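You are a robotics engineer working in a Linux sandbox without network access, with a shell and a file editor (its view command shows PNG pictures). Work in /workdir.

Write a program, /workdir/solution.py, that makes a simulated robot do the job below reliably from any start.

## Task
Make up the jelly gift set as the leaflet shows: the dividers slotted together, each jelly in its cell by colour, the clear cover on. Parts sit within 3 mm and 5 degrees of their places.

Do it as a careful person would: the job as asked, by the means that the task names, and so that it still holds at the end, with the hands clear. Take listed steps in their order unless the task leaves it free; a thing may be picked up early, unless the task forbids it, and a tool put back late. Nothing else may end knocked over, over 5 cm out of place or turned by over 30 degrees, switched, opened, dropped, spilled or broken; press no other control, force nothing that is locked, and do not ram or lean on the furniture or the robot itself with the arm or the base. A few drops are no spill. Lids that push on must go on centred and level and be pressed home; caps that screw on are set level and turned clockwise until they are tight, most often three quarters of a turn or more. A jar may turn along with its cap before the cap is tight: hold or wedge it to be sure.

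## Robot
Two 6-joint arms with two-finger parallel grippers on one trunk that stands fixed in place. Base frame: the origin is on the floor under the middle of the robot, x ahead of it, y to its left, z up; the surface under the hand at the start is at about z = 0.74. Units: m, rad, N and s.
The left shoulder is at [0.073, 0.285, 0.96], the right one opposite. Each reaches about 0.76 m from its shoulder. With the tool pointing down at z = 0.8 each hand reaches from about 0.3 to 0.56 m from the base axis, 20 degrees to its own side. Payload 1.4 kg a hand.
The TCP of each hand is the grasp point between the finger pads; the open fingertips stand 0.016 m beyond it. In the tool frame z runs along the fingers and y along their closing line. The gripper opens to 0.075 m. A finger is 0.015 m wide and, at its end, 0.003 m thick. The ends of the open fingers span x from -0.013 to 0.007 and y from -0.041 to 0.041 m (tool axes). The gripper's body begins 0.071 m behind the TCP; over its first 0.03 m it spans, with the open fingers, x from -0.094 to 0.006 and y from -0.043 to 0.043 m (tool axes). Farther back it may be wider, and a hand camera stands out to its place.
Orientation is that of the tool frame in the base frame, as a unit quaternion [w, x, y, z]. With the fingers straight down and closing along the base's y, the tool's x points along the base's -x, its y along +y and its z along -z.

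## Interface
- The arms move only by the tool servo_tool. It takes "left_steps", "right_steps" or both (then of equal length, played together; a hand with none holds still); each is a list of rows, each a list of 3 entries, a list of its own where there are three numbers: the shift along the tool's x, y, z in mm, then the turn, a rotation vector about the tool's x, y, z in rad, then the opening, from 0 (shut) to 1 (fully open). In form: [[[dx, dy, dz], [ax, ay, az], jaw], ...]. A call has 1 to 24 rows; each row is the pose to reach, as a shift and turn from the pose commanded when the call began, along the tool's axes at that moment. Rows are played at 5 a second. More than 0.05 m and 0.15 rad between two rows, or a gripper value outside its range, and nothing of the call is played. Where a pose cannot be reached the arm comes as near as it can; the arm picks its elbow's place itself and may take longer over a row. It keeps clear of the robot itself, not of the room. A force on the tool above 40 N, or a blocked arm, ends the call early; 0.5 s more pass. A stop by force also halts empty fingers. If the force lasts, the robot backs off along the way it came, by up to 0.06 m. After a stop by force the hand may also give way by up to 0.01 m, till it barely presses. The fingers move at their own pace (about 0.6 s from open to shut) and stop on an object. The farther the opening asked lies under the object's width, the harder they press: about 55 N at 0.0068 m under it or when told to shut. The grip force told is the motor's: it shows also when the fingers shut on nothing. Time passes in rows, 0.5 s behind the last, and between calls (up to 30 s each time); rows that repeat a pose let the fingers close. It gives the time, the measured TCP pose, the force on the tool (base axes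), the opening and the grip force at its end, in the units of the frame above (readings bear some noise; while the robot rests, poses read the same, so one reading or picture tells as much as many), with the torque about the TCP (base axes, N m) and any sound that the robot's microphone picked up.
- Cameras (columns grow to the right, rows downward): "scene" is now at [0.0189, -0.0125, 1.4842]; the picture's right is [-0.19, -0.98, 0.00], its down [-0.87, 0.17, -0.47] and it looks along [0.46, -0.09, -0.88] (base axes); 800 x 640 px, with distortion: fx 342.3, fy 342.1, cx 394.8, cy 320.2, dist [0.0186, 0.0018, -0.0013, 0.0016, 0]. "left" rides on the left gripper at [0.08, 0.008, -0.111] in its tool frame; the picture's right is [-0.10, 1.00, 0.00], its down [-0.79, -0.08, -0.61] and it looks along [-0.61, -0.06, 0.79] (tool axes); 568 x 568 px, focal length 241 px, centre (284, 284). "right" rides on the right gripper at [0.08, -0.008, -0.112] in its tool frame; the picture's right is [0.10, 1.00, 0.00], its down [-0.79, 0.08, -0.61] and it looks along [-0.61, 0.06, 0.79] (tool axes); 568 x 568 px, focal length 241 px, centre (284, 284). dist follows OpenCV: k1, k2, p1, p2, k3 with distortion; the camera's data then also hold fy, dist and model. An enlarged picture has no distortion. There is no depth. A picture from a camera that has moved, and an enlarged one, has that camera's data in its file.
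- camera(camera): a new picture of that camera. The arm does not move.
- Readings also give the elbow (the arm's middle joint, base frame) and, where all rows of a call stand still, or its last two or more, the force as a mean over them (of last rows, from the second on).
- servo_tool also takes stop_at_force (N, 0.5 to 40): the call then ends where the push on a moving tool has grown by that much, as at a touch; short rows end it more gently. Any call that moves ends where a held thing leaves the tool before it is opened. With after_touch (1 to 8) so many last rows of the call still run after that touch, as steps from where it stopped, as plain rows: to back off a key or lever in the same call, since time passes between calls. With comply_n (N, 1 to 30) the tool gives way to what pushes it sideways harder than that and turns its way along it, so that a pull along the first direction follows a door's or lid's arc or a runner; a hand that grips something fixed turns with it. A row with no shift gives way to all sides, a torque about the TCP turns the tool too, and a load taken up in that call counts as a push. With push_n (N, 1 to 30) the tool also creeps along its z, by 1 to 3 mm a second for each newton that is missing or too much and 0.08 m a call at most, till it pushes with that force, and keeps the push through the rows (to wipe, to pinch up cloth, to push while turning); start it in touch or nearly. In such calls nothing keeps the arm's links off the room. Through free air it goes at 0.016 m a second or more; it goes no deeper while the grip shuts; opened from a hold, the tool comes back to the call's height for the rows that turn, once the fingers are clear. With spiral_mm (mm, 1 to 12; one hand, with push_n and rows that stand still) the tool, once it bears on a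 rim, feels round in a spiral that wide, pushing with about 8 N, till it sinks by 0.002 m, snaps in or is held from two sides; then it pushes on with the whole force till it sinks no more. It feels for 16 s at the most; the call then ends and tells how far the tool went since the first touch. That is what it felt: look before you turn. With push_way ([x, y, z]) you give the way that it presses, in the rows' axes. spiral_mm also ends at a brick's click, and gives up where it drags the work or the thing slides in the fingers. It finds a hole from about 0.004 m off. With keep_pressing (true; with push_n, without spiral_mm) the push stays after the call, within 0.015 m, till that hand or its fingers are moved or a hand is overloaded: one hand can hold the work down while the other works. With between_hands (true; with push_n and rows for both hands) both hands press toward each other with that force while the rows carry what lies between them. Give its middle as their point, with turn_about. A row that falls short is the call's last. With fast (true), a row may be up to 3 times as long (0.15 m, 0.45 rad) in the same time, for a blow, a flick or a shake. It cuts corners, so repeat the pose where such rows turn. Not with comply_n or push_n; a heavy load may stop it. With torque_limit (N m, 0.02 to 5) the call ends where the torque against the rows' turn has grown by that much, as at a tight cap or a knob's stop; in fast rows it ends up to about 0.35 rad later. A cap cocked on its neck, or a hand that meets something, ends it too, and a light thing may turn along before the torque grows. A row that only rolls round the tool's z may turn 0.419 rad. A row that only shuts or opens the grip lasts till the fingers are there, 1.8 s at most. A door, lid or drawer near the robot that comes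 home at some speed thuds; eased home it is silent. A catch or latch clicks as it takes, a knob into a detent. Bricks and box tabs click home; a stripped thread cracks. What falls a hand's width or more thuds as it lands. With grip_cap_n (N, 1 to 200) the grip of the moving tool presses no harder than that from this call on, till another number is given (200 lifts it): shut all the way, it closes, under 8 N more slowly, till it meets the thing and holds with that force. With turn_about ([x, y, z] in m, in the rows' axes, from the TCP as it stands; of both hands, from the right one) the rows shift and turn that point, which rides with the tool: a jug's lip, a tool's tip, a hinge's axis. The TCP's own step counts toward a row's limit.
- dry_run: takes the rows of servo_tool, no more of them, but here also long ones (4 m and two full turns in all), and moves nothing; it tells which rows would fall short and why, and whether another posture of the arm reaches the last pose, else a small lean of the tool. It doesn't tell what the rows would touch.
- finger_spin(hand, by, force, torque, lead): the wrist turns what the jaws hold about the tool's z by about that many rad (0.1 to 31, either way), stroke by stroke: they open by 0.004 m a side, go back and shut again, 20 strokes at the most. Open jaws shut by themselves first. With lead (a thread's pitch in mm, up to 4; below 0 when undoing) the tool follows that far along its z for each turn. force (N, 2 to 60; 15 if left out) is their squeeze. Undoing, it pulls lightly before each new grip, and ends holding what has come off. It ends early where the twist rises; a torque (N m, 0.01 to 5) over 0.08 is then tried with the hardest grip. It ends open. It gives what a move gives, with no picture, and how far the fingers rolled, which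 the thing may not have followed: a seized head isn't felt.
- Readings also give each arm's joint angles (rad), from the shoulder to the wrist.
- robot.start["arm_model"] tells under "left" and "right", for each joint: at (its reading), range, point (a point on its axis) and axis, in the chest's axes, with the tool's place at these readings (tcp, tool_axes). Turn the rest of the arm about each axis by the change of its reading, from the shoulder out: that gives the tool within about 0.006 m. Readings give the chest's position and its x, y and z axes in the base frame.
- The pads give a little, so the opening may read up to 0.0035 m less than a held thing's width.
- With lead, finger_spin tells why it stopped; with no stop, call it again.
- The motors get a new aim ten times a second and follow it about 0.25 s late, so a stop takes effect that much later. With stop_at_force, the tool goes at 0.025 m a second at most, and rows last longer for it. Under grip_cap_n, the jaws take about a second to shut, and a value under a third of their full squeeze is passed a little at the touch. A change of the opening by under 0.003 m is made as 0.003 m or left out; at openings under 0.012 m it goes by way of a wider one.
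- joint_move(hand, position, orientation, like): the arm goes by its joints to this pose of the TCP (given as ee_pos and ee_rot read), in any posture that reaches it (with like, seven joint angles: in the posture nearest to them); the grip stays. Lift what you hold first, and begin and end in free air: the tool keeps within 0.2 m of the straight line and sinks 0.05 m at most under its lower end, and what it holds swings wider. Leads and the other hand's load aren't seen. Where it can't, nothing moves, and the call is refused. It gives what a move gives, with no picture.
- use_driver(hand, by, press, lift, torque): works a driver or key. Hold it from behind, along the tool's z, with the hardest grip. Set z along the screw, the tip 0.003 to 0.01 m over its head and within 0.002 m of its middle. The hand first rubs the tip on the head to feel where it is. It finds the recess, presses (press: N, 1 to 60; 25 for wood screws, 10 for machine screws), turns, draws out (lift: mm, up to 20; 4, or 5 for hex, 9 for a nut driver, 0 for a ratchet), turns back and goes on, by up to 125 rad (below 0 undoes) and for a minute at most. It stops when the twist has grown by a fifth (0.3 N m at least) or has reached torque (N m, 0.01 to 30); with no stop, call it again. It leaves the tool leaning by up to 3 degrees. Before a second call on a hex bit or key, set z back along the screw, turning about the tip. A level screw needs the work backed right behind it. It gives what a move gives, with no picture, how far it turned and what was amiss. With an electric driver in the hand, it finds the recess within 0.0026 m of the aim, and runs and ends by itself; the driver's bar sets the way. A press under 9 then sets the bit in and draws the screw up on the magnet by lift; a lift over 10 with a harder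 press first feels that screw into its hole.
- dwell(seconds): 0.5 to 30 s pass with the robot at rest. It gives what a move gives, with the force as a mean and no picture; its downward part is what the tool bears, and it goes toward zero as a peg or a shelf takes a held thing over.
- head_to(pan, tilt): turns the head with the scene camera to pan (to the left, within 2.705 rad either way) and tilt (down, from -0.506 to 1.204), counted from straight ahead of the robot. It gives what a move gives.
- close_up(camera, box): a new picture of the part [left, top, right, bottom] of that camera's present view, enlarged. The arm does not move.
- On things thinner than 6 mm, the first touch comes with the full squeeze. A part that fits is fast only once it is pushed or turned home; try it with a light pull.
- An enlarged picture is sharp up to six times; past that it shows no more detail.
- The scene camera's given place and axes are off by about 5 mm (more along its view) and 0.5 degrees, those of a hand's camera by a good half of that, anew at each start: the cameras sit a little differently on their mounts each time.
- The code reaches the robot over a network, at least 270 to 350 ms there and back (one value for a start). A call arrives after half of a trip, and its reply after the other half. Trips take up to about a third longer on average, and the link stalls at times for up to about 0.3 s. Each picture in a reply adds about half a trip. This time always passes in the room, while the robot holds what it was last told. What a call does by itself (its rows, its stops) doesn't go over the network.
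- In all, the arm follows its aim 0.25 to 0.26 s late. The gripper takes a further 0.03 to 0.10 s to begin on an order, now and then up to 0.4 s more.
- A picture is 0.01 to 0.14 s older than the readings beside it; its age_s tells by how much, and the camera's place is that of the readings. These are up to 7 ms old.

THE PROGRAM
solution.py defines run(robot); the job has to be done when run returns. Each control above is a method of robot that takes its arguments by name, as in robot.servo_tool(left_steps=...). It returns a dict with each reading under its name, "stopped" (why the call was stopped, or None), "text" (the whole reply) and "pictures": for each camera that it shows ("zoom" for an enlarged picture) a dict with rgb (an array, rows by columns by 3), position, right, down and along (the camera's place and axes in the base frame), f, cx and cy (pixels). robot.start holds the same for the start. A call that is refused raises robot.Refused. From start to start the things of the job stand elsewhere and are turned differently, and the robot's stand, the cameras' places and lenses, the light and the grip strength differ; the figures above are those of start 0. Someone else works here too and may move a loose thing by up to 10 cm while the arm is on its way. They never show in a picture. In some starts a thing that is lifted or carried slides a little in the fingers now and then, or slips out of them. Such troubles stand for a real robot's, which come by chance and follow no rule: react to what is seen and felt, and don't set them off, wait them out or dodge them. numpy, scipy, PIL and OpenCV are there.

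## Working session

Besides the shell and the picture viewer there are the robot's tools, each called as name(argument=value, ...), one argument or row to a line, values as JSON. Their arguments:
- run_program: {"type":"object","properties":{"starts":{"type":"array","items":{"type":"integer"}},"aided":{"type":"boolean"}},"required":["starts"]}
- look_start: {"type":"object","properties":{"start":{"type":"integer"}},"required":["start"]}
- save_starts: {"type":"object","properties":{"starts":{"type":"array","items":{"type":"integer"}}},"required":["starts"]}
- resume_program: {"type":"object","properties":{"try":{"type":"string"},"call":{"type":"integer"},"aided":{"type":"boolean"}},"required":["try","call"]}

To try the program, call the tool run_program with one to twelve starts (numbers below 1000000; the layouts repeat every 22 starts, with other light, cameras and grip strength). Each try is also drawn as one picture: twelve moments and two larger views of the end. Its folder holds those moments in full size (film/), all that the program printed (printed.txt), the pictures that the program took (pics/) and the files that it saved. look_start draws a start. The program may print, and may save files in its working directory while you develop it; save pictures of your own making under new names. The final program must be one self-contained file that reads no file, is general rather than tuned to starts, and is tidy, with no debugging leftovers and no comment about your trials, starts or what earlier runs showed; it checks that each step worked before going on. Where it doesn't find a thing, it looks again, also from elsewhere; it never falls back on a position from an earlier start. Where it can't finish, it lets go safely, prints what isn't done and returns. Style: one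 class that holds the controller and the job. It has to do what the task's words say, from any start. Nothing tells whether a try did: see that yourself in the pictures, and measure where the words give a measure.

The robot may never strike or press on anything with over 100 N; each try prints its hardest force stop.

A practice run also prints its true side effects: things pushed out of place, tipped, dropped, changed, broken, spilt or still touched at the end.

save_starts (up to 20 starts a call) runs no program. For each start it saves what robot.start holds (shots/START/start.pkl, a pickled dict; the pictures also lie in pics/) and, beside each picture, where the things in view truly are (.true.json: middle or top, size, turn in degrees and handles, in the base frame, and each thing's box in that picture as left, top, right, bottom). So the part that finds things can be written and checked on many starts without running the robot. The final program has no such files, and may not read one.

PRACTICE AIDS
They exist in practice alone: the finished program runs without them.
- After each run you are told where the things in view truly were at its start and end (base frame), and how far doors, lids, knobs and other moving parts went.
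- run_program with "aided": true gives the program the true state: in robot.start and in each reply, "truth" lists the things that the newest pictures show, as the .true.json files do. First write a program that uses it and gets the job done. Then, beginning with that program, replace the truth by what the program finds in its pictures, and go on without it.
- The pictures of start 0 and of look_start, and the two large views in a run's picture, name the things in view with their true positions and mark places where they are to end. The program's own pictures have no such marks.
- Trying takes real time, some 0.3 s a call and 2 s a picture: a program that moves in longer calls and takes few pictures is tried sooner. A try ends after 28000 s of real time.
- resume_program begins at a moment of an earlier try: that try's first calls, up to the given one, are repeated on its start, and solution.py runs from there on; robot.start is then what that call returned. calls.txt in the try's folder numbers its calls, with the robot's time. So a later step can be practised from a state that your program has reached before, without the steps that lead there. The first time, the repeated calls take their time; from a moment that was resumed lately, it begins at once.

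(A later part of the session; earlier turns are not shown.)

```bash
cd /workdir && wc -l src/*.py && cat src/4_search.py
```

```text
  164 src/1_geometry.py
  131 src/2_models.py
  138 src/3_vision.py
   84 src/4_search.py
  124 src/5_planning.py
  235 src/6_filter.py
  143 src/7a_sensing.py
  173 src/7b_choosing.py
   97 src/8_moving.py
  215 src/9_job.py
 1504 total
# ---------------------------------------------------------------- searching the table

CELL = 0.002
GRID = np.stack(np.meshgrid(np.arange(0.15, 0.95, CELL), np.arange(-0.72, 0.6, CELL), indexing="ij"), -1)
BARE_TABLE = np.full(GRID.shape[:2], TABLE, np.float32)
TINTS = {"table": TABLE_RGB, "shadow": 0.72 * TABLE_RGB, "floor": (60, 68, 48), "wood": (167, 145, 109),
         "shaded wood": (125, 100, 64), "long": (55, 46, 37), "short": (91, 57, 36), "rack": (91, 68, 44),
         "bow": (166, 137, 71), **JELLY_RGB}
# For each kind: its tints, and the height, half length and half width of the patch that it makes.
PATCHES = {"tray": (("wood", "shaded wood", "bow"), 0.018, 0.119, 0.093),
           "cover": (("red", "bow"), 0.052, 0.007, 0.090),
           "short rack": (("rack", "short", "long"), 0.012, 0.062, 0.054),
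           "long rack": (("rack", "short", "long"), 0.012, 0.062, 0.036),
           "long": (("long",), 0.025, 0.109, 0.005),
           "short": (("short",), 0.025, 0.082, 0.005),
           **{colour: ((colour,), JELLY_HEIGHT, 0.0225, 0.0225) for colour in JELLY_RGB}}


def from_above(image, view, camera, height):
    """Lays a picture on a level plane over the table; 0 where the plane is out of view."""
    points = np.dstack([GRID, np.full(GRID.shape[:2], TABLE + height)])
    return cv2.remap(image, pixels(view, moved(inverse(camera), points)).astype(np.float32), None, cv2.INTER_LINEAR)


def tints_of(view):
    """For each tint, how well each pixel has it, with the table taken for the white balance."""
    samples = view.rgb[::4, ::4].reshape(-1, 3)
    grey = samples[np.ptp(samples, axis=1) <= np.maximum(0.27 * samples.max(1), np.ptp(samples, axis=1).min())]
    white = np.median(grey[grey.sum(1) >= 0.7 * np.percentile(grey.sum(1), 90)], axis=0) + 1
    axes = np.array([[0.15, 0.15, 0.15], [0.7, 0.0, -0.7], [-0.7, 1.4, -0.7]])
    seen, known = ((np.log(np.maximum(rgb, 0.2) + 0.3) @ axes.T).astype(np.float32)
                   for rgb in (cv2.GaussianBlur(view.rgb, (0, 0), 1.0) / white, list(TINTS.values()) / TABLE_RGB))
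    scores = (2 * seen @ known.T - (known ** 2).sum(1)) / (2 * 0.04 ** 2)
    weights = np.exp(scores - scores.max(2, keepdims=True))
    return dict(zip(TINTS, np.moveaxis(weights / weights.sum(2, keepdims=True), 2, 0)))


def patches(kind, sights, count):
    """The most likely places (x, y, yaw) of a kind of thing in sights, each (view, camera, tints)."""
    names, height, length, width = PATCHES[kind]
    image = np.max([from_above(sum(tints[name] for name in names), view, camera, height)
                    for view, camera, tints in sights], axis=0)
    steps = np.arange(-(reach := int((np.hypot(length, width) + 0.02) / CELL)), reach + 1) * CELL
    x, y = np.meshgrid(steps, steps, indexing="ij")
    yaws = np.radians(np.arange(0, 1 if kind in JELLY_RGB else 180, 3))
    scores = []
    for yaw in yaws:
        along, across = x * np.cos(yaw) + y * np.sin(yaw), y * np.cos(yaw) - x * np.sin(yaw)
        beyond = np.hypot(x, y) - length if kind in JELLY_RGB else np.maximum(abs(along) - length, abs(across) - width)
        inside, around = (beyond > -0.014) & (beyond < 0), (beyond > 0.003) & (beyond < 0.012)
        scores.append(cv2.filter2D(image, -1, inside / inside.sum() - around / around.sum(),
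                                   borderType=cv2.BORDER_CONSTANT))
    best, yaw = np.max(scores, axis=0), yaws[np.argmax(scores, axis=0)]
    peaks = (best == ndimage.maximum_filter(best, 17)) & (best > 0.2)
    return np.c_[GRID[peaks], yaw[peaks]][np.argsort(-best[peaks])[:count]]


def ground_from(sights, bodies):
    """The height of what is not part of the job: the leaflet, other goods, the table's edge."""
    seen, bare, printed = np.zeros((3, *GRID.shape[:2]), bool)
    for view, camera, tints in sights:
        known = np.zeros(view.rgb.shape[:2], np.uint8)
        for shape, T in bodies:
            outline = pixels(view, moved(inverse(camera) @ T, np.vstack(shape.corners)))
            cv2.fillConvexPoly(known, cv2.convexHull(outline.astype(np.int32)), 1)
        known = cv2.dilate(known, np.ones((15, 15))) > 0
        grey = np.log(cv2.GaussianBlur(view.rgb.mean(2), (0, 0), 0.6) + 10)
        lines = cv2.morphologyEx(grey, cv2.MORPH_BLACKHAT, np.ones((5, 5))) > 0.06
        paper = cv2.dilate(tints["table"], np.ones((25, 25))) > 0.8
        for total, image in ((seen, np.ones_like(known)), (bare, known | (tints["table"] + tints["shadow"] > 0.5)),
                             (printed, ndimage.maximum_filter(lines & paper & ~known, 3))):
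            total |= from_above(image.astype(np.uint8), view, camera, 0.0) > 0
    ground = np.where(ndimage.binary_opening(~(seen & bare), iterations=3), TABLE + 0.02, TABLE).astype(np.float32)
    printed = ndimage.binary_opening(ndimage.binary_closing(printed, iterations=9), iterations=9)
    sheets, count = ndimage.label(printed)
    for sheet in (sheets == k + 1 for k in range(count)):
        if sheet.sum() * CELL ** 2 > 0.008:
            foot = cv2.fillConvexPoly(np.zeros(sheet.shape, np.uint8),
                                      cv2.convexHull(np.argwhere(sheet)[:, ::-1].astype(np.int32)), 1)
            behind = np.cumsum(np.maximum.accumulate(cv2.dilate(foot, np.ones((9, 9))), axis=0), axis=0)
            ground = np.maximum(ground, (TABLE + np.minimum(1.3 * CELL * behind, 0.25)).astype(np.float32))
    return ground
```

```bash
cd /workdir && cat src/7a_sensing.py
```

```text
    # ------------------------------------------------------------ looking

    def picture(self, camera, part=None):
        """A view tied to its camera. A hand's picture also tells the hand's place most exactly."""
        reply = self.robot.close_up(camera=camera, box=part) if part else self.robot.camera(camera=camera)
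        view = view_of(reply["pictures"]["zoom" if part else camera])
        view.arm, view.chain = self.arms.get(camera), [(view.stated, self.scene_states, np.eye(6))]
        if view.arm:
            view.arm.read = view.stated @ inverse(view.arm.camera)
            view.chain = self.chain(view.arm) + [(view.arm.camera, view.arm.mount, np.eye(6))]
        return view

    def close_up(self, camera, points):
        """An enlarged picture that holds these points."""
        lens, arm = self.lenses[camera], self.arms.get(camera)
        eye = self.where(arm) @ arm.camera if arm else lens.stated
        spots = np.clip(pixels(lens, moved(inverse(eye), points)), 0, lens.size)
        low = np.minimum(spots.min(0), lens.size - 60)
        return self.picture(camera, np.r_[low, np.maximum(spots.max(0), low + 60)].astype(int).tolist())

    def side_views(self, spot):
        """Enlarged pictures of a spot from the head and from the hands that watch."""
        hands = [hand for hand, arm in self.arms.items() if arm.parked and arm.trained and not arm.held]
        return [self.close_up(camera, spot + 0.13 * np.vstack([np.eye(3), -np.eye(3)])) for camera in ("scene", *hands)]

    def study(self, views):
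        """Matches all things in the views, the large and near ones first, and notes their best support."""
        shares = {id(thing): [] for thing in self.things}
        for view in views:
            eye = self.eye(view)[:3, 3]
            for thing in sorted(self.things, key=lambda t: np.linalg.norm(self.where(t)[:3, 3] - eye) / t.shape.radius):
                if thing is not self.load:
                    shares[id(thing)].append(self.observe(view, thing))
        if thing := self.load:
            hypotheses = [(unchanged, 0)]
            if len(views) > 1:
                hypotheses.append((partial(self.loosen, thing, TWISTED if thing.kind == "cover" else SLID), 0.15))
            shares[id(thing)] = self.observe_any(thing, views, hypotheses)
        for thing in self.things:
            thing.support = max((share for share in shares[id(thing)] if share is not None), default=None)

    def in_tray(self, point):
        return self.tray.found and (abs(moved(inverse(self.where(self.tray)), point)[:2]) < (0.11, 0.083)).all()

    def slots(self, kind):
        """The rack for a kind of thing, if it has one, with the pose of each slot in it."""
        return [(rack, upright(0, 0.036 * (k - (PARTS[kind] - 1) / 2), RACK_FLOOR))
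                for rack in self.things if rack.kind == kind + " rack" for k in range(PARTS[kind])]

    def taken(self, thing, T):
        """Whether another thing of its sort is where this one would be at T."""
        shape, sort = thing.shape, thing.kind.split()[-1]
        gaps = [abs(moved(inverse(self.where(other)) @ T, shape.middle) - shape.middle)
                for other in self.things if other is not thing and other.kind.split()[-1] == sort]
        return any((gap < shape.high - shape.middle + 0.01).all() for gap in gaps)

    def guesses(self, thing, before, sights):
        """Where a lost thing may stand: at patches that look like it, a divider also in its rack or the tray."""
        likely = [self.where(rack) @ slot for rack, slot in self.slots(thing.kind)]
        if thing.kind in DIVIDERS and self.in_tray(before[:3, 3]):
            likely.insert(0, before)
        for x, y, yaw in [*((*T[:2, 3], yaw_of(T)) for T in likely), *patches(thing.kind, sights, 5)]:
            height = FLOOR if self.in_tray((x, y, TABLE)) else RACK_FLOOR * (thing.kind in DIVIDERS)
            yield upright(x, y, TABLE + height, yaw_of(before) + wrapped(yaw - yaw_of(before), np.pi))

    def check_find(self, thing, T, view, standing):
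        """Looks at a find from the sides: what a view shows at T may also lie on something, or be tipped over."""
        views, parent = self.side_views(T[:3, 3]) + ([view] if view.arm else []), thing.parent
        hypotheses = [(unchanged, 0)] if standing else []
        if len(views) == 1 or (standing and min(self.observe_any(thing, views, hypotheses), default=0) > CLEAR):
            return standing
        ray, middle = T[:3, 3] + (0, 0, PATCHES[thing.kind][1]) - self.eye(view)[:3, 3], pose(thing.shape.middle)
        for level, R in product((0, 0.022, 0.044), [np.eye(3)] + (TIPPED if thing.kind in JELLY_RGB else [])):
            other = pose(ray * level / ray[2]) @ T @ middle @ pose(R=R) @ inverse(middle)
            hypotheses.append((partial(self.restate, thing, other, FALLEN, parent), 0.25))
        shares = self.observe_any(thing, views, hypotheses, orders=1)
        return standing or sum(share > CLEAR for share in shares) >= 2

    def search(self, thing, sights, fallen):
        """Tries the places where a thing may be, until one has its edges. One that has fallen needn't stand."""
        before = self.where(thing)
        for T in self.guesses(thing, before, sights):
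            if self.taken(thing, T):
                continue
            anywhere = flat(0.1, 1e-3 if thing.kind in JELLY_RGB else 0.7)
            self.restate(thing, T, anywhere, self.tray if self.in_tray(T[:3, 3]) else None)
            off_centre = [abs(pixels(view, moved(inverse(camera), T[:3, 3])) / view.size - 0.5).max()
                          for view, camera, _ in sights]
            view = sights[np.argmin(off_centre)][0]
            found = bool((self.observe(view, thing, spread=0.05) or 0) >= SUPPORT)
            if found:
                self.rematch(thing, [view])
            if thing.may_stray and (found or fallen):
                found = self.check_find(thing, T, view, found)
            if found and not self.taken(thing, self.where(thing)):
                thing.found, thing.may_stray = True, thing.may_stray or thing.kind in JELLY_RGB
                if thing.home is None or np.linalg.norm((self.where(thing) - before)[:2, 3]) > 0.02:
                    thing.home = self.where(thing)
                return

    def rematch(self, thing, views):
        """Matches a thing where it was and farther off; not so the dividers, which stand close and look alike."""
        hypotheses = [(partial(self.loosen, thing, flat(0.001, 0.005)), 0)]
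        if thing.kind not in DIVIDERS:
            pushed = flat(0.012, 1e-3 if thing.kind in JELLY_RGB else 0.05)
            hypotheses.append((partial(self.loosen, thing, pushed), 0.15))
        return bool(max(self.observe_any(thing, views, hypotheses, orders=1), default=1) > DOUBT)

    def take_stock(self, views, checking):
        """Searches for what is lost; when checking, first finds out if each loose thing is where it was."""
        def sights():
            return [(view, self.eye(view), tint) for view, tint in zip(views, tints)]

        tints, closed = [tints_of(view) for view in views], self.closed()
        for thing in self.roster:
            fixed = thing.kind in DIVIDERS or (closed and thing.kind in JELLY_RGB)
            if checking and thing.found and not self.holder(thing) and not (fixed and self.seated(thing)):
                thing.found = self.rematch(thing, views)
            if not thing.found:
                self.search(thing, sights(), fallen=False)
            if not thing.found and thing.may_stray:
                self.search(thing, sights(), fallen=True)
        return sights()

    def survey(self):
        """Takes stock from the head, with the arms out of the way."""
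        for arm in self.arms.values():
            self.park(arm)
        halves = [box((0.2, 0.82), ys, (TABLE + 0.02,)) for ys in ((-0.15, 0.47), (-0.64, -0.05))]
        views = [self.close_up("scene", half) for half in halves]
        self.ground = ground_from(self.take_stock(views, checking=True), self.bodies(self.load))

    def look_for(self, things):
        """Takes the hands' cameras over the table for as long as one of these things is missing."""
        for arm in self.arms.values():
            for spot in LOOKOUTS[arm.hand]:
                if not arm.held and not all(thing.found for thing in things):
                    self.travel(arm, self.viewpoint(arm, np.array(spot), 0, 0.3, 0.95))
                    view = self.picture(arm.hand)
                    self.study([view])
                    self.take_stock([view], checking=False)
            self.park(arm)
```

```bash
cd /workdir && cat src/1_geometry.py src/2_models.py
```

```text
"""Makes up the jelly gift set: five dividers, twelve jellies by colour, the clear cover.

Every part has a model of convex solids. Its edges are matched in the pictures, and one
Kalman filter keeps the parts' places together with the errors of the cameras and arms.
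Units are m and rad, except for the models, which are given in mm.
"""
from contextlib import suppress
from functools import cache, partial
from itertools import product
from types import SimpleNamespace as Record

import cv2
import numpy as np
from scipy import ndimage
from scipy.spatial import ConvexHull

TABLE = 0.74
SIDE = {"left": 1.0, "right": -1.0}


# ---------------------------------------------------------------- poses

def rotation(vector):
    return cv2.Rodrigues(np.asarray(vector, float))[0]


def rotation_vector(R):
    axis = np.array([R[2, 1] - R[1, 2], R[0, 2] - R[2, 0], R[1, 0] - R[0, 1]]) / 2
    sine = np.linalg.norm(axis)
    if sine < 1e-6 and np.trace(R) < 0:
        return cv2.Rodrigues(R)[0].ravel()
    return axis * np.arctan2(sine, (np.trace(R) - 1) / 2) / max(sine, 1e-15)


def pose(position=(0, 0, 0), R=np.eye(3)):
    T = np.eye(4)
    T[:3, :3], T[:3, 3] = R, position
    return T


def upright(x, y, z=0.0, yaw=0.0):
    return pose((x, y, z), rotation((0, 0, yaw)))


def inverse(T):
    return pose(-T[:3, :3].T @ T[:3, 3], T[:3, :3].T)


def nudge(step):
    """The pose for a shift and a rotation vector."""
    return pose(step[:3], rotation(step[3:]))


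def step_between(A, B):
    """The shift and rotation vector, in the axes of pose A, that lead to pose B."""
    D = inverse(A) @ B
    return np.r_[D[:3, 3], rotation_vector(D[:3, :3])]


def path_through(poses, pace):
    """Rows on straight lines from the first pose through the others, no more than pace apart."""
    rows = []
    for A, B in zip(poses, poses[1:]):
        step = step_between(A, B)
        count = int(max(np.linalg.norm(step[:3]) / pace, np.linalg.norm(step[3:]) / 0.13)) + 1
        rows += [A @ nudge(step * k / count) for k in range(1, count + 1)]
    return rows


def adjoint(T):
    """Carries a small step from the axes of pose T over to the axes that T is given in."""
    A = np.zeros((6, 6))
    A[:3, :3] = A[3:, 3:] = T[:3, :3]
    A[:3, 3:] = np.cross(T[:3, 3], T[:3, :3].T).T
    return A


def moved(T, points):
    return np.asarray(points) @ T[:3, :3].T + T[:3, 3]


def raised(T, height):
    return pose((0, 0, height)) @ T


def yaw_of(T):
    return np.arctan2(T[1, 0], T[0, 0])


def lean_of(T):
    return np.arccos(np.clip(T[2, 2], -1, 1))


def wrapped(angle, period=2 * np.pi):
    return (angle + period / 2) % period - period / 2


def unit(vectors):
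    return vectors / (np.linalg.norm(vectors, axis=-1, keepdims=True) + 1e-12)


def tool_pose(position, heading=0.0, tilt=0.0):
    """Fingers down, then tilted toward the heading; they close across the heading."""
    return pose(position, rotation((0, 0, heading)) @ rotation((0, np.pi - tilt, 0)))


# ---------------------------------------------------------------- the arms

JOINT_LOW = np.array([-2.58, -1.535, 0.58, -1.535, 0.035, -2.059])  # the elbow stays bent
JOINT_HIGH = np.array([3.01, 2.059, 3.054, 1.535, 3.106, 2.059])
UPPER_ARM, FOREARM, WRIST = 0.264, np.array([0.245, 0.0, 0.06]), 0.074
WRIST_IN_TOOL = np.array([-0.044, 0.0, -0.1663])
JOINT_AXES = (2, 1, 1, 1, 0, 2)


def shoulder(hand):
    return np.array([0.06, 0.3 * SIDE[hand], 0.96])


def link_poses(hand, q):
    """The poses of the six links and of the tool, from the shoulder out."""
    side, right = SIDE[hand], np.pi / 2
    links = [pose(shoulder(hand), rotation((0, 0, -side * q[0])))]
    for offset, turn in (((0.02, 0, 0), (0, q[1], 0)),
                         ((0, 0, UPPER_ARM), (0, q[2] - right, 0)),
                         (FOREARM, (0, q[3] - right, 0)),
                         ((0, 0, -WRIST), (side * (q[4] - right), 0, 0)),
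                         ((0, 0, 0), (0, 0, side * q[5])),
                         (WRIST_IN_TOOL, (0, np.pi, 0))):
        links.append(links[-1] @ pose(offset, rotation(turn)))
    return links


def joints_for(hand, T):
    """The joint angles for one tool pose or a stack of them; a stretched arm where out of reach."""
    side, R = SIDE[hand], T[..., :3, :3]
    x, y, z = np.moveaxis(T[..., :3, 3] + R @ WRIST_IN_TOOL - shoulder(hand), -1, 0)
    swing = np.arctan2(y, x)
    c, s = np.cos(swing)[..., None], np.sin(swing)[..., None]
    out, across = c * R[..., 0, :] + s * R[..., 1, :], c * R[..., 1, :] - s * R[..., 0, :]
    pitch = np.arctan2(out[..., 2], -R[..., 2, 2])
    reach, height = np.hypot(x, y) - 0.02 - WRIST * np.sin(pitch), z + WRIST * np.cos(pitch)
    forearm = np.linalg.norm(FOREARM)
    cosine = (reach ** 2 + height ** 2 - UPPER_ARM ** 2 - forearm ** 2) / (2 * UPPER_ARM * forearm)
    bend = np.arccos(np.clip(cosine, -1, 1))
    lift = np.arctan2(reach, height) - np.arctan2(forearm * np.sin(bend), UPPER_ARM + forearm * np.cos(bend))
    elbow = bend + np.arctan2(FOREARM[2], FOREARM[0])
    return np.stack([-side * swing, lift, elbow, np.pi - pitch - lift - elbow,
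                     np.pi / 2 + side * np.arcsin(np.clip(across[..., 2], -1, 1)),
                     side * np.arctan2(-across[..., 0], across[..., 1])], -1)


def joint_margin(q):
    """How far the joint nearest to its limit is from it; negative where out of reach."""
    return np.minimum(q - JOINT_LOW, JOINT_HIGH - q).min(-1)


def reachable(hand, T):
    """The tool pose itself, or one near it if it lies beyond the joints' limits."""
    q = joints_for(hand, T)
    q += max(JOINT_LOW[2] - q[2], 0) * np.array([0, -0.5, 1, -0.5, 0, 0])
    return link_poses(hand, np.clip(q, JOINT_LOW, JOINT_HIGH))[-1]


# ---------------------------------------------------------------- models

TABLE_RGB = np.array([160.0, 153.0, 140.0])
WOOD, RACK_BROWN, DARK_GREY, RED_BROWN = (182, 156, 112), (108, 82, 54), (58, 55, 50), (108, 68, 43)
GLASS, RIBBON, GOLD, UNKNOWN = (110, 128, 124), (152, 51, 43), (170, 138, 70), (np.nan,) * 3
JELLY_RGB = {"orange": (189, 109, 26), "purple": (88, 53, 105), "green": (71, 140, 48),
             "pink": (196, 138, 144), "yellow": (192, 172, 26), "red": (154, 41, 39)}
PATTERN = (("orange", "purple", "green", "pink"),
           ("yellow", "red", "red", "yellow"),
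           ("pink", "green", "purple", "orange"))
PITCH, FLOOR, RACK_FLOOR, DIVIDER_HEIGHT, JELLY_HEIGHT = 0.054, 0.006, 0.008, 0.028, 0.044
DIVIDERS = ("long", "short")


def box(xs, ys, zs):
    return list(product(xs, ys, zs))


def prism(outline, ys):
    return [(x, y, z) for x, z in outline for y in ys]


def cone(radii, zs, sides=24):
    angles = np.arange(sides) * 2 * np.pi / sides
    return [(r * np.cos(a) / np.cos(np.pi / sides), r * np.sin(a) / np.cos(np.pi / sides), z)
            for r, z in zip(radii, zs) for a in angles]


def model(solids, spacing=4.0, y_spacing=None):
    """Joins convex solids and spreads sample points over their edges.

    Each solid is (corners, colour), or (corners, colour, blur) if its outline is vague."""
    planes, colours, corners, samples = [], [], [], [np.zeros((0, 7))]
    for vertices, colour, *blur in solids:
        hull = ConvexHull(np.array(vertices, float))
        faces = hull.equations[np.unique(hull.equations.round(5), axis=0, return_index=True)[1]]
        planes.append(faces * [1, 1, 1, 1e-3])
        colours.append(colour)
        corners.append(hull.points * 1e-3)
        if colour is UNKNOWN:
            continue
        on_face = abs(hull.points @ faces[:, :3].T + faces[:, 3]) < 1e-4
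        for i, j in zip(*np.nonzero(np.triu(on_face.astype(int) @ on_face.T >= 2, 1))):
            edge = hull.points[j] - hull.points[i]
            count = int(np.linalg.norm(edge / (spacing, y_spacing or spacing, spacing)) + 0.6)
            samples += [np.r_[hull.points[i] + edge * (k + 0.5) / count, unit(edge), sum(blur)] for k in range(count)]
    sizes, samples = [len(p) for p in planes], np.vstack(samples)
    low, high = np.vstack(corners).min(0), np.vstack(corners).max(0)
    return Record(planes=np.vstack(planes), first=np.cumsum([0] + sizes[:-1]), corners=corners,
                  owner=np.repeat(np.arange(len(sizes)), sizes), colours=np.array(colours, float),
                  clear=np.array([colour is GLASS for colour in colours]),
                  points=samples[:, :3] * 1e-3, tangents=samples[:, 3:6], blurs=samples[:, 6] * 1e-3,
                  low=low, high=high, middle=(low + high) / 2, radius=np.linalg.norm(high - low) / 2)


def tray_model():
    """The floor with its flange, and four walls with grooves between their inner ribs."""
    solids = [box((-119.5, 119.5), (-92.5, 92.5), (0, 6))]
    section = ((109.5, 6), (109.5, 34), (111.6, 34), (113.6, 31), (113.6, 6))
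    for quarter in range(4):
        inset, trim, grooves = (27, 0, (-54, 0, 54)) if quarter % 2 else (0, 27, (-27, 27))
        wall = [[(x, end * (x - trim), z) for x, z in section for end in (-1, 1)]]
        for a, b in zip((None, *grooves), (*grooves, None)):
            wall.append([(x, y, z) for x in (106.5, 109.5) for gap, z in ((2, 6), (2, 32), (3.7, 34))
                         for y in (trim - 106.5 if a is None else a + gap, 106.5 - trim if b is None else b - gap)])
        solids += [moved(upright(0, 0, 0, quarter * np.pi / 2) @ pose((-inset, 0, 0)), piece) for piece in wall]
    return model([(piece, WOOD) for piece in solids], 6.0)


def divider_model(half, slots, slots_up, colour):
    outlines = [[(end * x, z) for end in (-1, 1) for x, z in ((half - 2, 0), (half, 2), (half, 14))]]
    for a, b in zip((-half, *np.add(slots, 2)), (*np.subtract(slots, 2), half)):
        outlines.append([(a, 14), (a, 26), (a + 2, 28), (b - 2, 28), (b, 26), (b, 14)])
    return model([(prism([(x, z if slots_up else 28 - z) for x, z in outline], (-1.5, 1.5)), colour)
                  for outline in outlines], y_spacing=1.0)


def jelly_model(rgb):
    """The translucent cup, the lid's pale rim, the lid and its printed ring."""
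    pale = 0.5 * np.array(rgb) + 0.5 * np.array((205, 195, 178))
    return model([(cone((17, 21), (0, 42.8), 16), rgb, 1.3), (cone((22.5, 22.5), (42.8, 44)), pale),
                  (cone((22.4, 22.4), (44, 44.02)), rgb), (cone((13.75, 13.75), (44.02, 44.04)), pale),
                  (cone((11.75, 11.75), (44.04, 44.06)), rgb)], 5.0)


def cover_model():
    """The clear box, its ribbon, and the bow that serves as a handle."""
    bow = [prism(((0, 51.6), (end * 17.7, 51.6), (end * 23.2, 70.6), (0, 67.6)), (-6.7, 6.7)) for end in (-1, 1)]
    ribbon = [box((-7, 7), (-90.5, 90.5), (51.6, 51.9))]
    ribbon += [box((-7, 7), (90.2 * end, 90.5 * end), (0, 51.6)) for end in (-1, 1)]
    return model([(box((-117.3, 117.3), (-90.2, 90.2), (0, 51.6)), GLASS),
                  *((piece, RIBBON) for piece in ribbon), *((piece, GOLD) for piece in bow)], 5.0)


def fingertips_model():
    """The fully open fingers, of which the tips and the inner edges are matched."""
    tip = [(x, y, z) for xs, ys, z in (((6, -6.6), (0, 2.8), 16), ((6, -16.5), (0, 5.35), 2)) for x in xs for y in ys]
    blade = prism(((6, 2), (-16.5, 2), (-42.7, -35), (6, -35)), (0, 1))
    rest = box((-15, 8), (1, 8), (3,)) + box((-70, 8), (1, 30), (-60,))
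    return model([((np.array(piece) + (0, 37.5, 0)) * (1, side, 1), colour) for side in (-1, 1)
                  for piece, colour in ((tip, DARK_GREY), (blade, DARK_GREY), (rest, UNKNOWN))], 1.5)


SHAPES = {"tray": tray_model(), "cover": cover_model(), "fingertips": fingertips_model(),
          "long": divider_model(109, (-54, 0, 54), True, DARK_GREY),
          "short": divider_model(82, (-27, 27), False, RED_BROWN),
          "long rack": model([(box((-60, 60), (-34, 34), (0, 15)), RACK_BROWN)], 6.0),
          "short rack": model([(box((-60, 60), (-52, 52), (0, 15)), RACK_BROWN)], 6.0),
          **{colour: jelly_model(rgb) for colour, rgb in JELLY_RGB.items()}}
FINGER = np.array([(-6.6, 0, 16), (6, 0, 16), (-6.6, 3, 16), (6, 3, 16), (6, 7, -5), (-22, 3, -5),
                   (6, 0, -63), (6, 27, -63), (-80, 0, -63), (-80, 27, -63)])


def screen_model(*solids):
    """A part of the robot, which only hides the view. It is a little larger than the part itself."""
    return model([(solid, UNKNOWN) for solid in solids])


@cache
def gripper_model(width):
    finger = np.vstack([FINGER + offset for offset in box((-2, 2), (-1.5, 2), (0, 2))]) + (0, 500 * width, 0)
    return screen_model(finger, finger * (1, -1, 1),
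                        box((-96, 12), (-52, 52), (-110, -58)), box((-80, -8), (-36, 36), (-200, -110)))


ARM_LINKS = {1: screen_model(box((-55, 55), (-55, 55), (-50, 310))),
             2: screen_model(box((-45, 285), (-50, 50), (-40, 110))),
             3: screen_model(box((-45, 45), (-50, 50), (-110, 40))),
             6: screen_model(box((-10, 80), (-13, 13), (-132, -116)), box((70, 106), (-22, 22), (-140, -104)))}
```

```bash
cd /workdir && cat src/7b_choosing.py src/8_moving.py
```

```text
    # ------------------------------------------------------------ choosing

    def levels(self, *without):
        """The heights over the table, once for each of the clearances."""
        heights = height_map(self.ground, self.bodies(*without))
        return [widened(heights, mm) for mm, _ in CLEARANCES]

    def reach_costs(self, tools):
        """For each arm, a cost that grows toward the joints' limits, at these poses or a little above."""
        margins = np.array([[joint_margin(joints_for(hand, raised(tools, height)) - self.mean[arm.offsets])
                             for hand, arm in self.arms.items()] for height in (0, CARRY)]).min(0)
        return np.where(margins > 0.03, 0.2 / np.maximum(margins, 0.03), np.inf)

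    def hold_costs(self, grasps, T, levels, releasing=False):
        """By arm, grasp and turn, the cost of having the hand at a thing that stands at T.

        A pose like one in which there was trouble costs more."""
        tools = T @ grasps.turns @ grasps.tools[:, None]
        costs = self.reach_costs(tools)
        wider = grasps.release if releasing else grasps.opening
        for width in set(grasps.widths):
            chosen = np.isfinite(costs).any(0) & (grasps.widths == width)[:, None]
            costs[:, chosen] += room_cost(levels, tools[chosen], width + wider)
        for setback in self.setbacks:
            near = np.linalg.norm(tools[..., :2, 3] - setback[:2, 3], axis=-1) < 0.025
            costs += SETBACK_COST * near * ((tools[..., :3, :3] * setback[:3, :3]).sum((-2, -1)) > 2.9)
        return costs

    def tipped(self, thing):
        return thing.kind in JELLY_RGB and lean_of(self.where(thing)) > 0.4

    def picks(self, thing, levels):
        """The grasps of a thing and their costs. One that is held has only the grasp that it lies in."""
        grasps, arm = GRASPS[thing.kind], self.holder(thing)
        if self.tipped(thing):
            grasps = UPTURNED_GRASPS if lean_of(self.where(thing)) > 2.5 else TIPPED_GRASPS
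        if not arm:
            return grasps, self.hold_costs(grasps, self.where(thing), levels)
        grip = inverse(self.where(thing)) @ self.where(arm)
        costs = np.full((2, 1, len(grasps.turns)), np.inf)
        costs[list(SIDE).index(arm.hand), 0, 0] = 0
        return Record(**vars(grasps) | dict(tools=grip[None], widths=np.array([arm.way.width]), costs=0)), costs

    def transfer(self, thing, grasps, picks, goal, base, levels):
        """The cheapest way to take a thing to a goal, which is given relative to a base."""
        puts = self.hold_costs(grasps, self.where(base) @ goal, levels, releasing=True)
        total = grasps.costs + picks.min(2) + puts.min(2)
        best = side, grasp = np.unravel_index(total.argmin(), total.shape)
        before, after = grasps.turns[picks[best].argmin()], grasps.turns[puts[best].argmin()]
        return Record(thing=thing, arm=list(self.arms.values())[side], cost=total[best], width=grasps.widths[grasp],
                      grip=before @ grasps.tools[grasp], goal=goal @ after @ inverse(before), base=base, lowest=-np.inf)

    def rests(self, thing, levels):
        """Where a thing can be set down, each (base, pose): a divider in its rack, anything else on the table.

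        A tipped jelly may also be laid down again, turned so that it can be stood up from there."""
        if thing.kind in DIVIDERS:
            return [(rack, slot) for rack, slot in self.slots(thing.kind)
                    if not self.taken(thing, self.where(rack) @ slot)]
        spots = np.array([upright(x, y, TABLE, yaw) for x in np.arange(0.3, 0.63, 0.02)
                          for y in np.arange(-0.5, 0.35, 0.02) for yaw in np.radians(range(0, 360, 15))])
        spots, heights = np.random.default_rng(0).permutation(spots), widened(levels[-1], 6)
        rests = list(spots[depth_in(heights, spots, footprint(thing.shape)) < 0.001][:60])
        if self.tipped(thing):
            rests += list(spots[depth_in(heights, spots, 2.5 * footprint(thing.shape)) < 0.001][:120] @ ON_ITS_SIDE)
        return [(None, rest) for rest in rests]

    def detour(self, thing, place=None):
        """The cheapest way to set a thing down so that it can be grasped anew, and then be taken to a place."""
        levels, fresh = self.levels(thing), GRASPS[thing.kind]
        grasps, picks = self.picks(thing, levels)
        puts = self.hold_costs(fresh, self.where(self.tray) @ place.T, levels, releasing=True).min(2) if place else 0
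        if np.isinf(picks.min() + np.min(puts)):
            return NO_WAY
        ways = [NO_WAY]
        for base, rest in self.rests(thing, levels):
            ways.append(self.transfer(thing, grasps, picks, rest, base, levels))
            T = self.where(base) @ rest
            onward = (fresh.costs + self.hold_costs(fresh, T, levels).min(2) + puts).min()
            away = np.linalg.norm((T - thing.home)[:2, 3])
            ways[-1].cost += onward + DETOUR_COST + LYING_COST * (lean_of(T) > 1) + 2 * away
        return min(ways, key=lambda way: way.cost)

    def direct(self, thing, place):
        levels = self.levels(thing)
        return self.transfer(thing, *self.picks(thing, levels), place.T, self.tray, levels)

    def misfit(self, thing, place):
        """How far a thing is from a place, as a share of what is allowed."""
        T = inverse(self.where(self.tray) @ place.T) @ self.where(thing)
        turn = lean_of(T) if thing.kind in JELLY_RGB else np.hypot(lean_of(T), wrapped(yaw_of(T), np.pi))
        return max(np.linalg.norm(moved(T, thing.shape.middle) - thing.shape.middle) / 0.003, turn / np.radians(5))

    def fills(self, thing, place):
        return thing.kind == place.kind and self.misfit(thing, place) < (KEPT if thing.accepted else FIT)

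    def seated(self, thing):
        return any(self.fills(thing, place) for step in self.steps for place in step)

    def closed(self):
        return any(thing.kind == "cover" and self.seated(thing) for thing in self.things)

    def astray(self, thing):
        """Whether a part is neither in its place nor standing where parts wait."""
        T = self.where(thing)
        odd = thing.parent is self.tray or T[2, 3] > TABLE + 0.012 or lean_of(T) > 0.2
        return odd and thing.kind in GRASPS and not self.seated(thing)

    def open_places(self):
        """What is left to fill, step by step."""
        steps = [[place for place in step if not any(self.fills(thing, place) for thing in self.things)]
                 for step in self.steps]
        return [step for step in steps if step]

    def next_way(self, step, first):
        """Fills a step from its far end, so that the hand needn't reach over what is already in.

        A thing that has to come first goes to the nearest of its places."""
        tray = self.where(self.tray)
        loose = [first] if first else [thing for thing in self.things if not self.seated(thing)]
        step = sorted(step, key=lambda place: self.misfit(first, place) if first
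                      else -np.linalg.norm((tray @ place.T)[:3, 3] - shoulder("right")))
        best = NO_WAY
        for way_to, place in product((self.direct, self.detour), step):
            if best.cost >= EASY and (way_to == self.direct or place.kind not in DIVIDERS):
                ways = [way_to(thing, place) for thing in loose if thing.kind == place.kind]
                best = min([best, *ways], key=lambda way: way.cost)
        return best

    def plan(self, steps):
        """What to do next. A part that is held or astray comes first, and is set down if it can't be placed."""
        first = self.load or next(filter(self.astray, self.things), None)
        lying = first and not self.load and self.tipped(first)
        way = self.detour(first) if lying else self.next_way(steps[0], first)
        if not first and (way.cost >= EASY or len(steps) == len(self.steps)):
            way = self.better_stand() or way
        if first and np.isinf(way.cost):
            way = self.detour(first)
        require(np.isfinite(way.cost), f"there is no way to place the {(first or steps[0][0]).kind}")
        return way

    def better_stand(self):
        """A way to draw the tray a little, if the places that are left are hard to reach where it is."""
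        now = self.where(self.tray)
        levels = self.levels(self.tray, *(thing for thing in self.things if thing.parent is self.tray))
        shifts = [(x, y) for x, y in product(np.arange(-3, 4) * 0.013, repeat=2) if np.hypot(x, y) < 0.042]
        stands = np.array([now] + [pose((x, y, 0)) @ self.tray.home @ upright(0, 0, 0, yaw)
                                   for x, y in shifts for yaw in np.radians(range(-24, 25, 8))])
        steps = np.array([step_between(now, stand) for stand in stands])
        costs = 2 + 20 * np.linalg.norm(steps[:, :2], axis=1) + 2 * abs(steps[:, 5])
        for share in (0.5, 1):
            passed = np.array([now @ nudge(share * step) for step in steps])
            costs[depth_in(levels[1], passed, footprint(self.tray.shape)) > 0.03] = np.inf
        costs[0] = 0
        for place in sum(self.open_places(), []):
            costs += np.minimum(self.place_costs(place, stands), 40) * (0.3 if place.kind in JELLY_RGB else 1)
        grasps, picks = self.picks(self.tray, self.levels(self.tray))
        for k in np.argsort(costs)[:np.sum(costs < costs[0])]:
            way = self.transfer(self.tray, grasps, picks, stands[k], None, levels)
            if way.cost < EASY:
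                return way

    def place_costs(self, place, stands):
        """Roughly what it would cost to fill a place, for each of these poses of the tray."""
        grasps, thinned = GRASPS[place.kind], 3 if place.kind in JELLY_RGB else 1
        tools = stands[:, None, None] @ place.T @ grasps.turns[::thinned] @ grasps.tools[:, None]
        puts = grasps.costs + self.reach_costs(tools).min(3)
        waiting = [thing for thing in self.things if thing.kind == place.kind and not self.seated(thing)]
        if place.kind in JELLY_RGB or not waiting:
            return puts.min((0, 2))
        picks = [self.picks(thing, self.levels(thing))[1].min(2)[:, None] for thing in waiting]
        return np.max([(pick + puts).min((0, 2)) for pick in picks], axis=0)

    # ------------------------------------------------------------ moving

    def true_pose(self, arm, command):
        """Where the tool truly is when it reads as commanded."""
        q = joints_for(arm.hand, command)
        return self.follow(self.arm_chain(arm, q), self.mean)[0] @ inverse(link_poses(arm.hand, q)[-1]) @ command

    def command_for(self, arm, T):
        """The pose to command so that the tool truly comes to T."""
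        command = T
        for _ in range(4):
            command = command @ inverse(self.true_pose(arm, command)) @ T
        return command

    def play(self, arm, commands, **options):
        """Sends the tool through commanded poses. Gives the reason if it was stopped.

        Rows count from the last command. A stop resets that command; the mean of the readings after
        the following free moves tells to what."""
        arm.parked, commands = False, [reachable(arm.hand, T) for T in commands]
        for part in (commands[k:k + 24] for k in range(0, len(commands), 24)):
            steps = [step_between(arm.command, T) for T in part]
            rows = [[(1000 * step[:3]).tolist(), step[3:].tolist(), arm.jaw] for step in steps]
            reply = self.robot.servo_tool(**{arm.hand + "_steps": rows}, **options)
            self.note(reply)
            if reply["stopped"] or "out of reach" in reply["text"]:
                arm.command, arm.moves = arm.read, 1
                return reply["stopped"] or "out of reach"
            arm.command = part[-1]
            if not options:
                arm.moves = min(arm.moves + 1, 20)
                arm.command = arm.command @ nudge(step_between(arm.command, arm.read) / arm.moves)

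    def move(self, arm, *poses, pace=0.015, **options):
        """Goes through true poses on straight lines, and lets the arm come to rest."""
        rows = path_through([arm.command] + [self.command_for(arm, T) for T in poses], pace)
        return self.play(arm, rows + rows[-1:] * 2, **options)

    def travel(self, arm, T):
        """Goes to a pose by the joints, high enough to clear all that stands on the table."""
        end = self.command_for(arm, T)
        first, last = joints_for(arm.hand, arm.command), joints_for(arm.hand, end)
        between = np.linspace(first, last, int(abs(last - first).max() / 0.07) + 2)[1:-1]
        path = [arm.command, *(link_poses(arm.hand, q)[-1] for q in between), end]
        points = gripper_points(round(arm.width if arm.held else OPEN * arm.jaw, 3))
        if arm.held:
            ends = [footprint(arm.held.shape) + (0, 0, z) for z in (0, arm.held.shape.high[2])]
            points = np.vstack([points, moved(arm.held.T, np.vstack(ends))])
        heights = widened(height_map(self.ground, self.bodies(arm.held)), 12)
        passed = np.array([self.true_pose(arm, P) for P in path_through(path, 0.015)])
        rise = depth_in(heights, passed, points).max() + 0.01
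        if rise > 0.002:
            path = [path[0], *(raised(P, rise) for P in (path[0], *path, end)), end]
        stop = self.play(arm, path_through(path + [end] * 2, 0.025 if arm.held else 0.04))
        require(not stop, f"the {arm.hand} arm was stopped on its way: {stop}")

    def set_fingers(self, arm, width, squeeze=FULL_SQUEEZE):
        arm.jaw = min(1.0, float(width) / OPEN)
        self.play(arm, [arm.command], grip_cap_n=squeeze)

    def let_go(self, arm, width):
        """Opens the fingers, but not so that they wedge themselves between two walls."""
        self.set_fingers(arm, width)
        if arm.width < width - 0.002:
            self.set_fingers(arm, max(arm.width - 0.003, 0.0))
        arm.held = None

    def park(self, arm):
        if not arm.parked:
            self.travel(arm, (ASIDE if arm.held else WATCHING)[arm.hand])
            arm.parked = True

    def viewpoint(self, arm, spot, turn, tilt, height):
        """A pose in easy reach from which the hand's camera sees a spot."""
        out = spot[:2] - shoulder(arm.hand)[:2]
        heading = np.arctan2(out[1], out[0]) + turn
        near = spot[:2] - (0.02 + 0.15 * tilt) * np.array([np.cos(heading), np.sin(heading)])
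        for back in np.arange(0, 0.4, 0.02):
            T = tool_pose((*(near - back * unit(out)), height), heading, tilt)
            if joint_margin(joints_for(arm.hand, T)) > 0.2:
                break
        return T

    def train(self, arm):
        """Learns an arm's errors by looking at the tray and at its own fingertips in several postures."""
        arm.jaw, tips, matched = 1.0, self.new_thing("fingertips", arm, pose()), 0
        for turn, tilt, height in TRAINING:
            self.travel(arm, self.viewpoint(arm, self.where(self.tray)[:3, 3], SIDE[arm.hand] * turn, tilt, height))
            view = self.picture(arm.hand)
            if (self.observe(view, self.tray) or 0) >= SUPPORT:
                self.study([view])
                self.observe(self.picture(arm.hand, FINGERTIP_BOX), tips)
                matched += 1
        self.park(arm)
        arm.trained = matched >= 2
        require(arm.trained, f"the {arm.hand} hand's camera doesn't see the tray")
```

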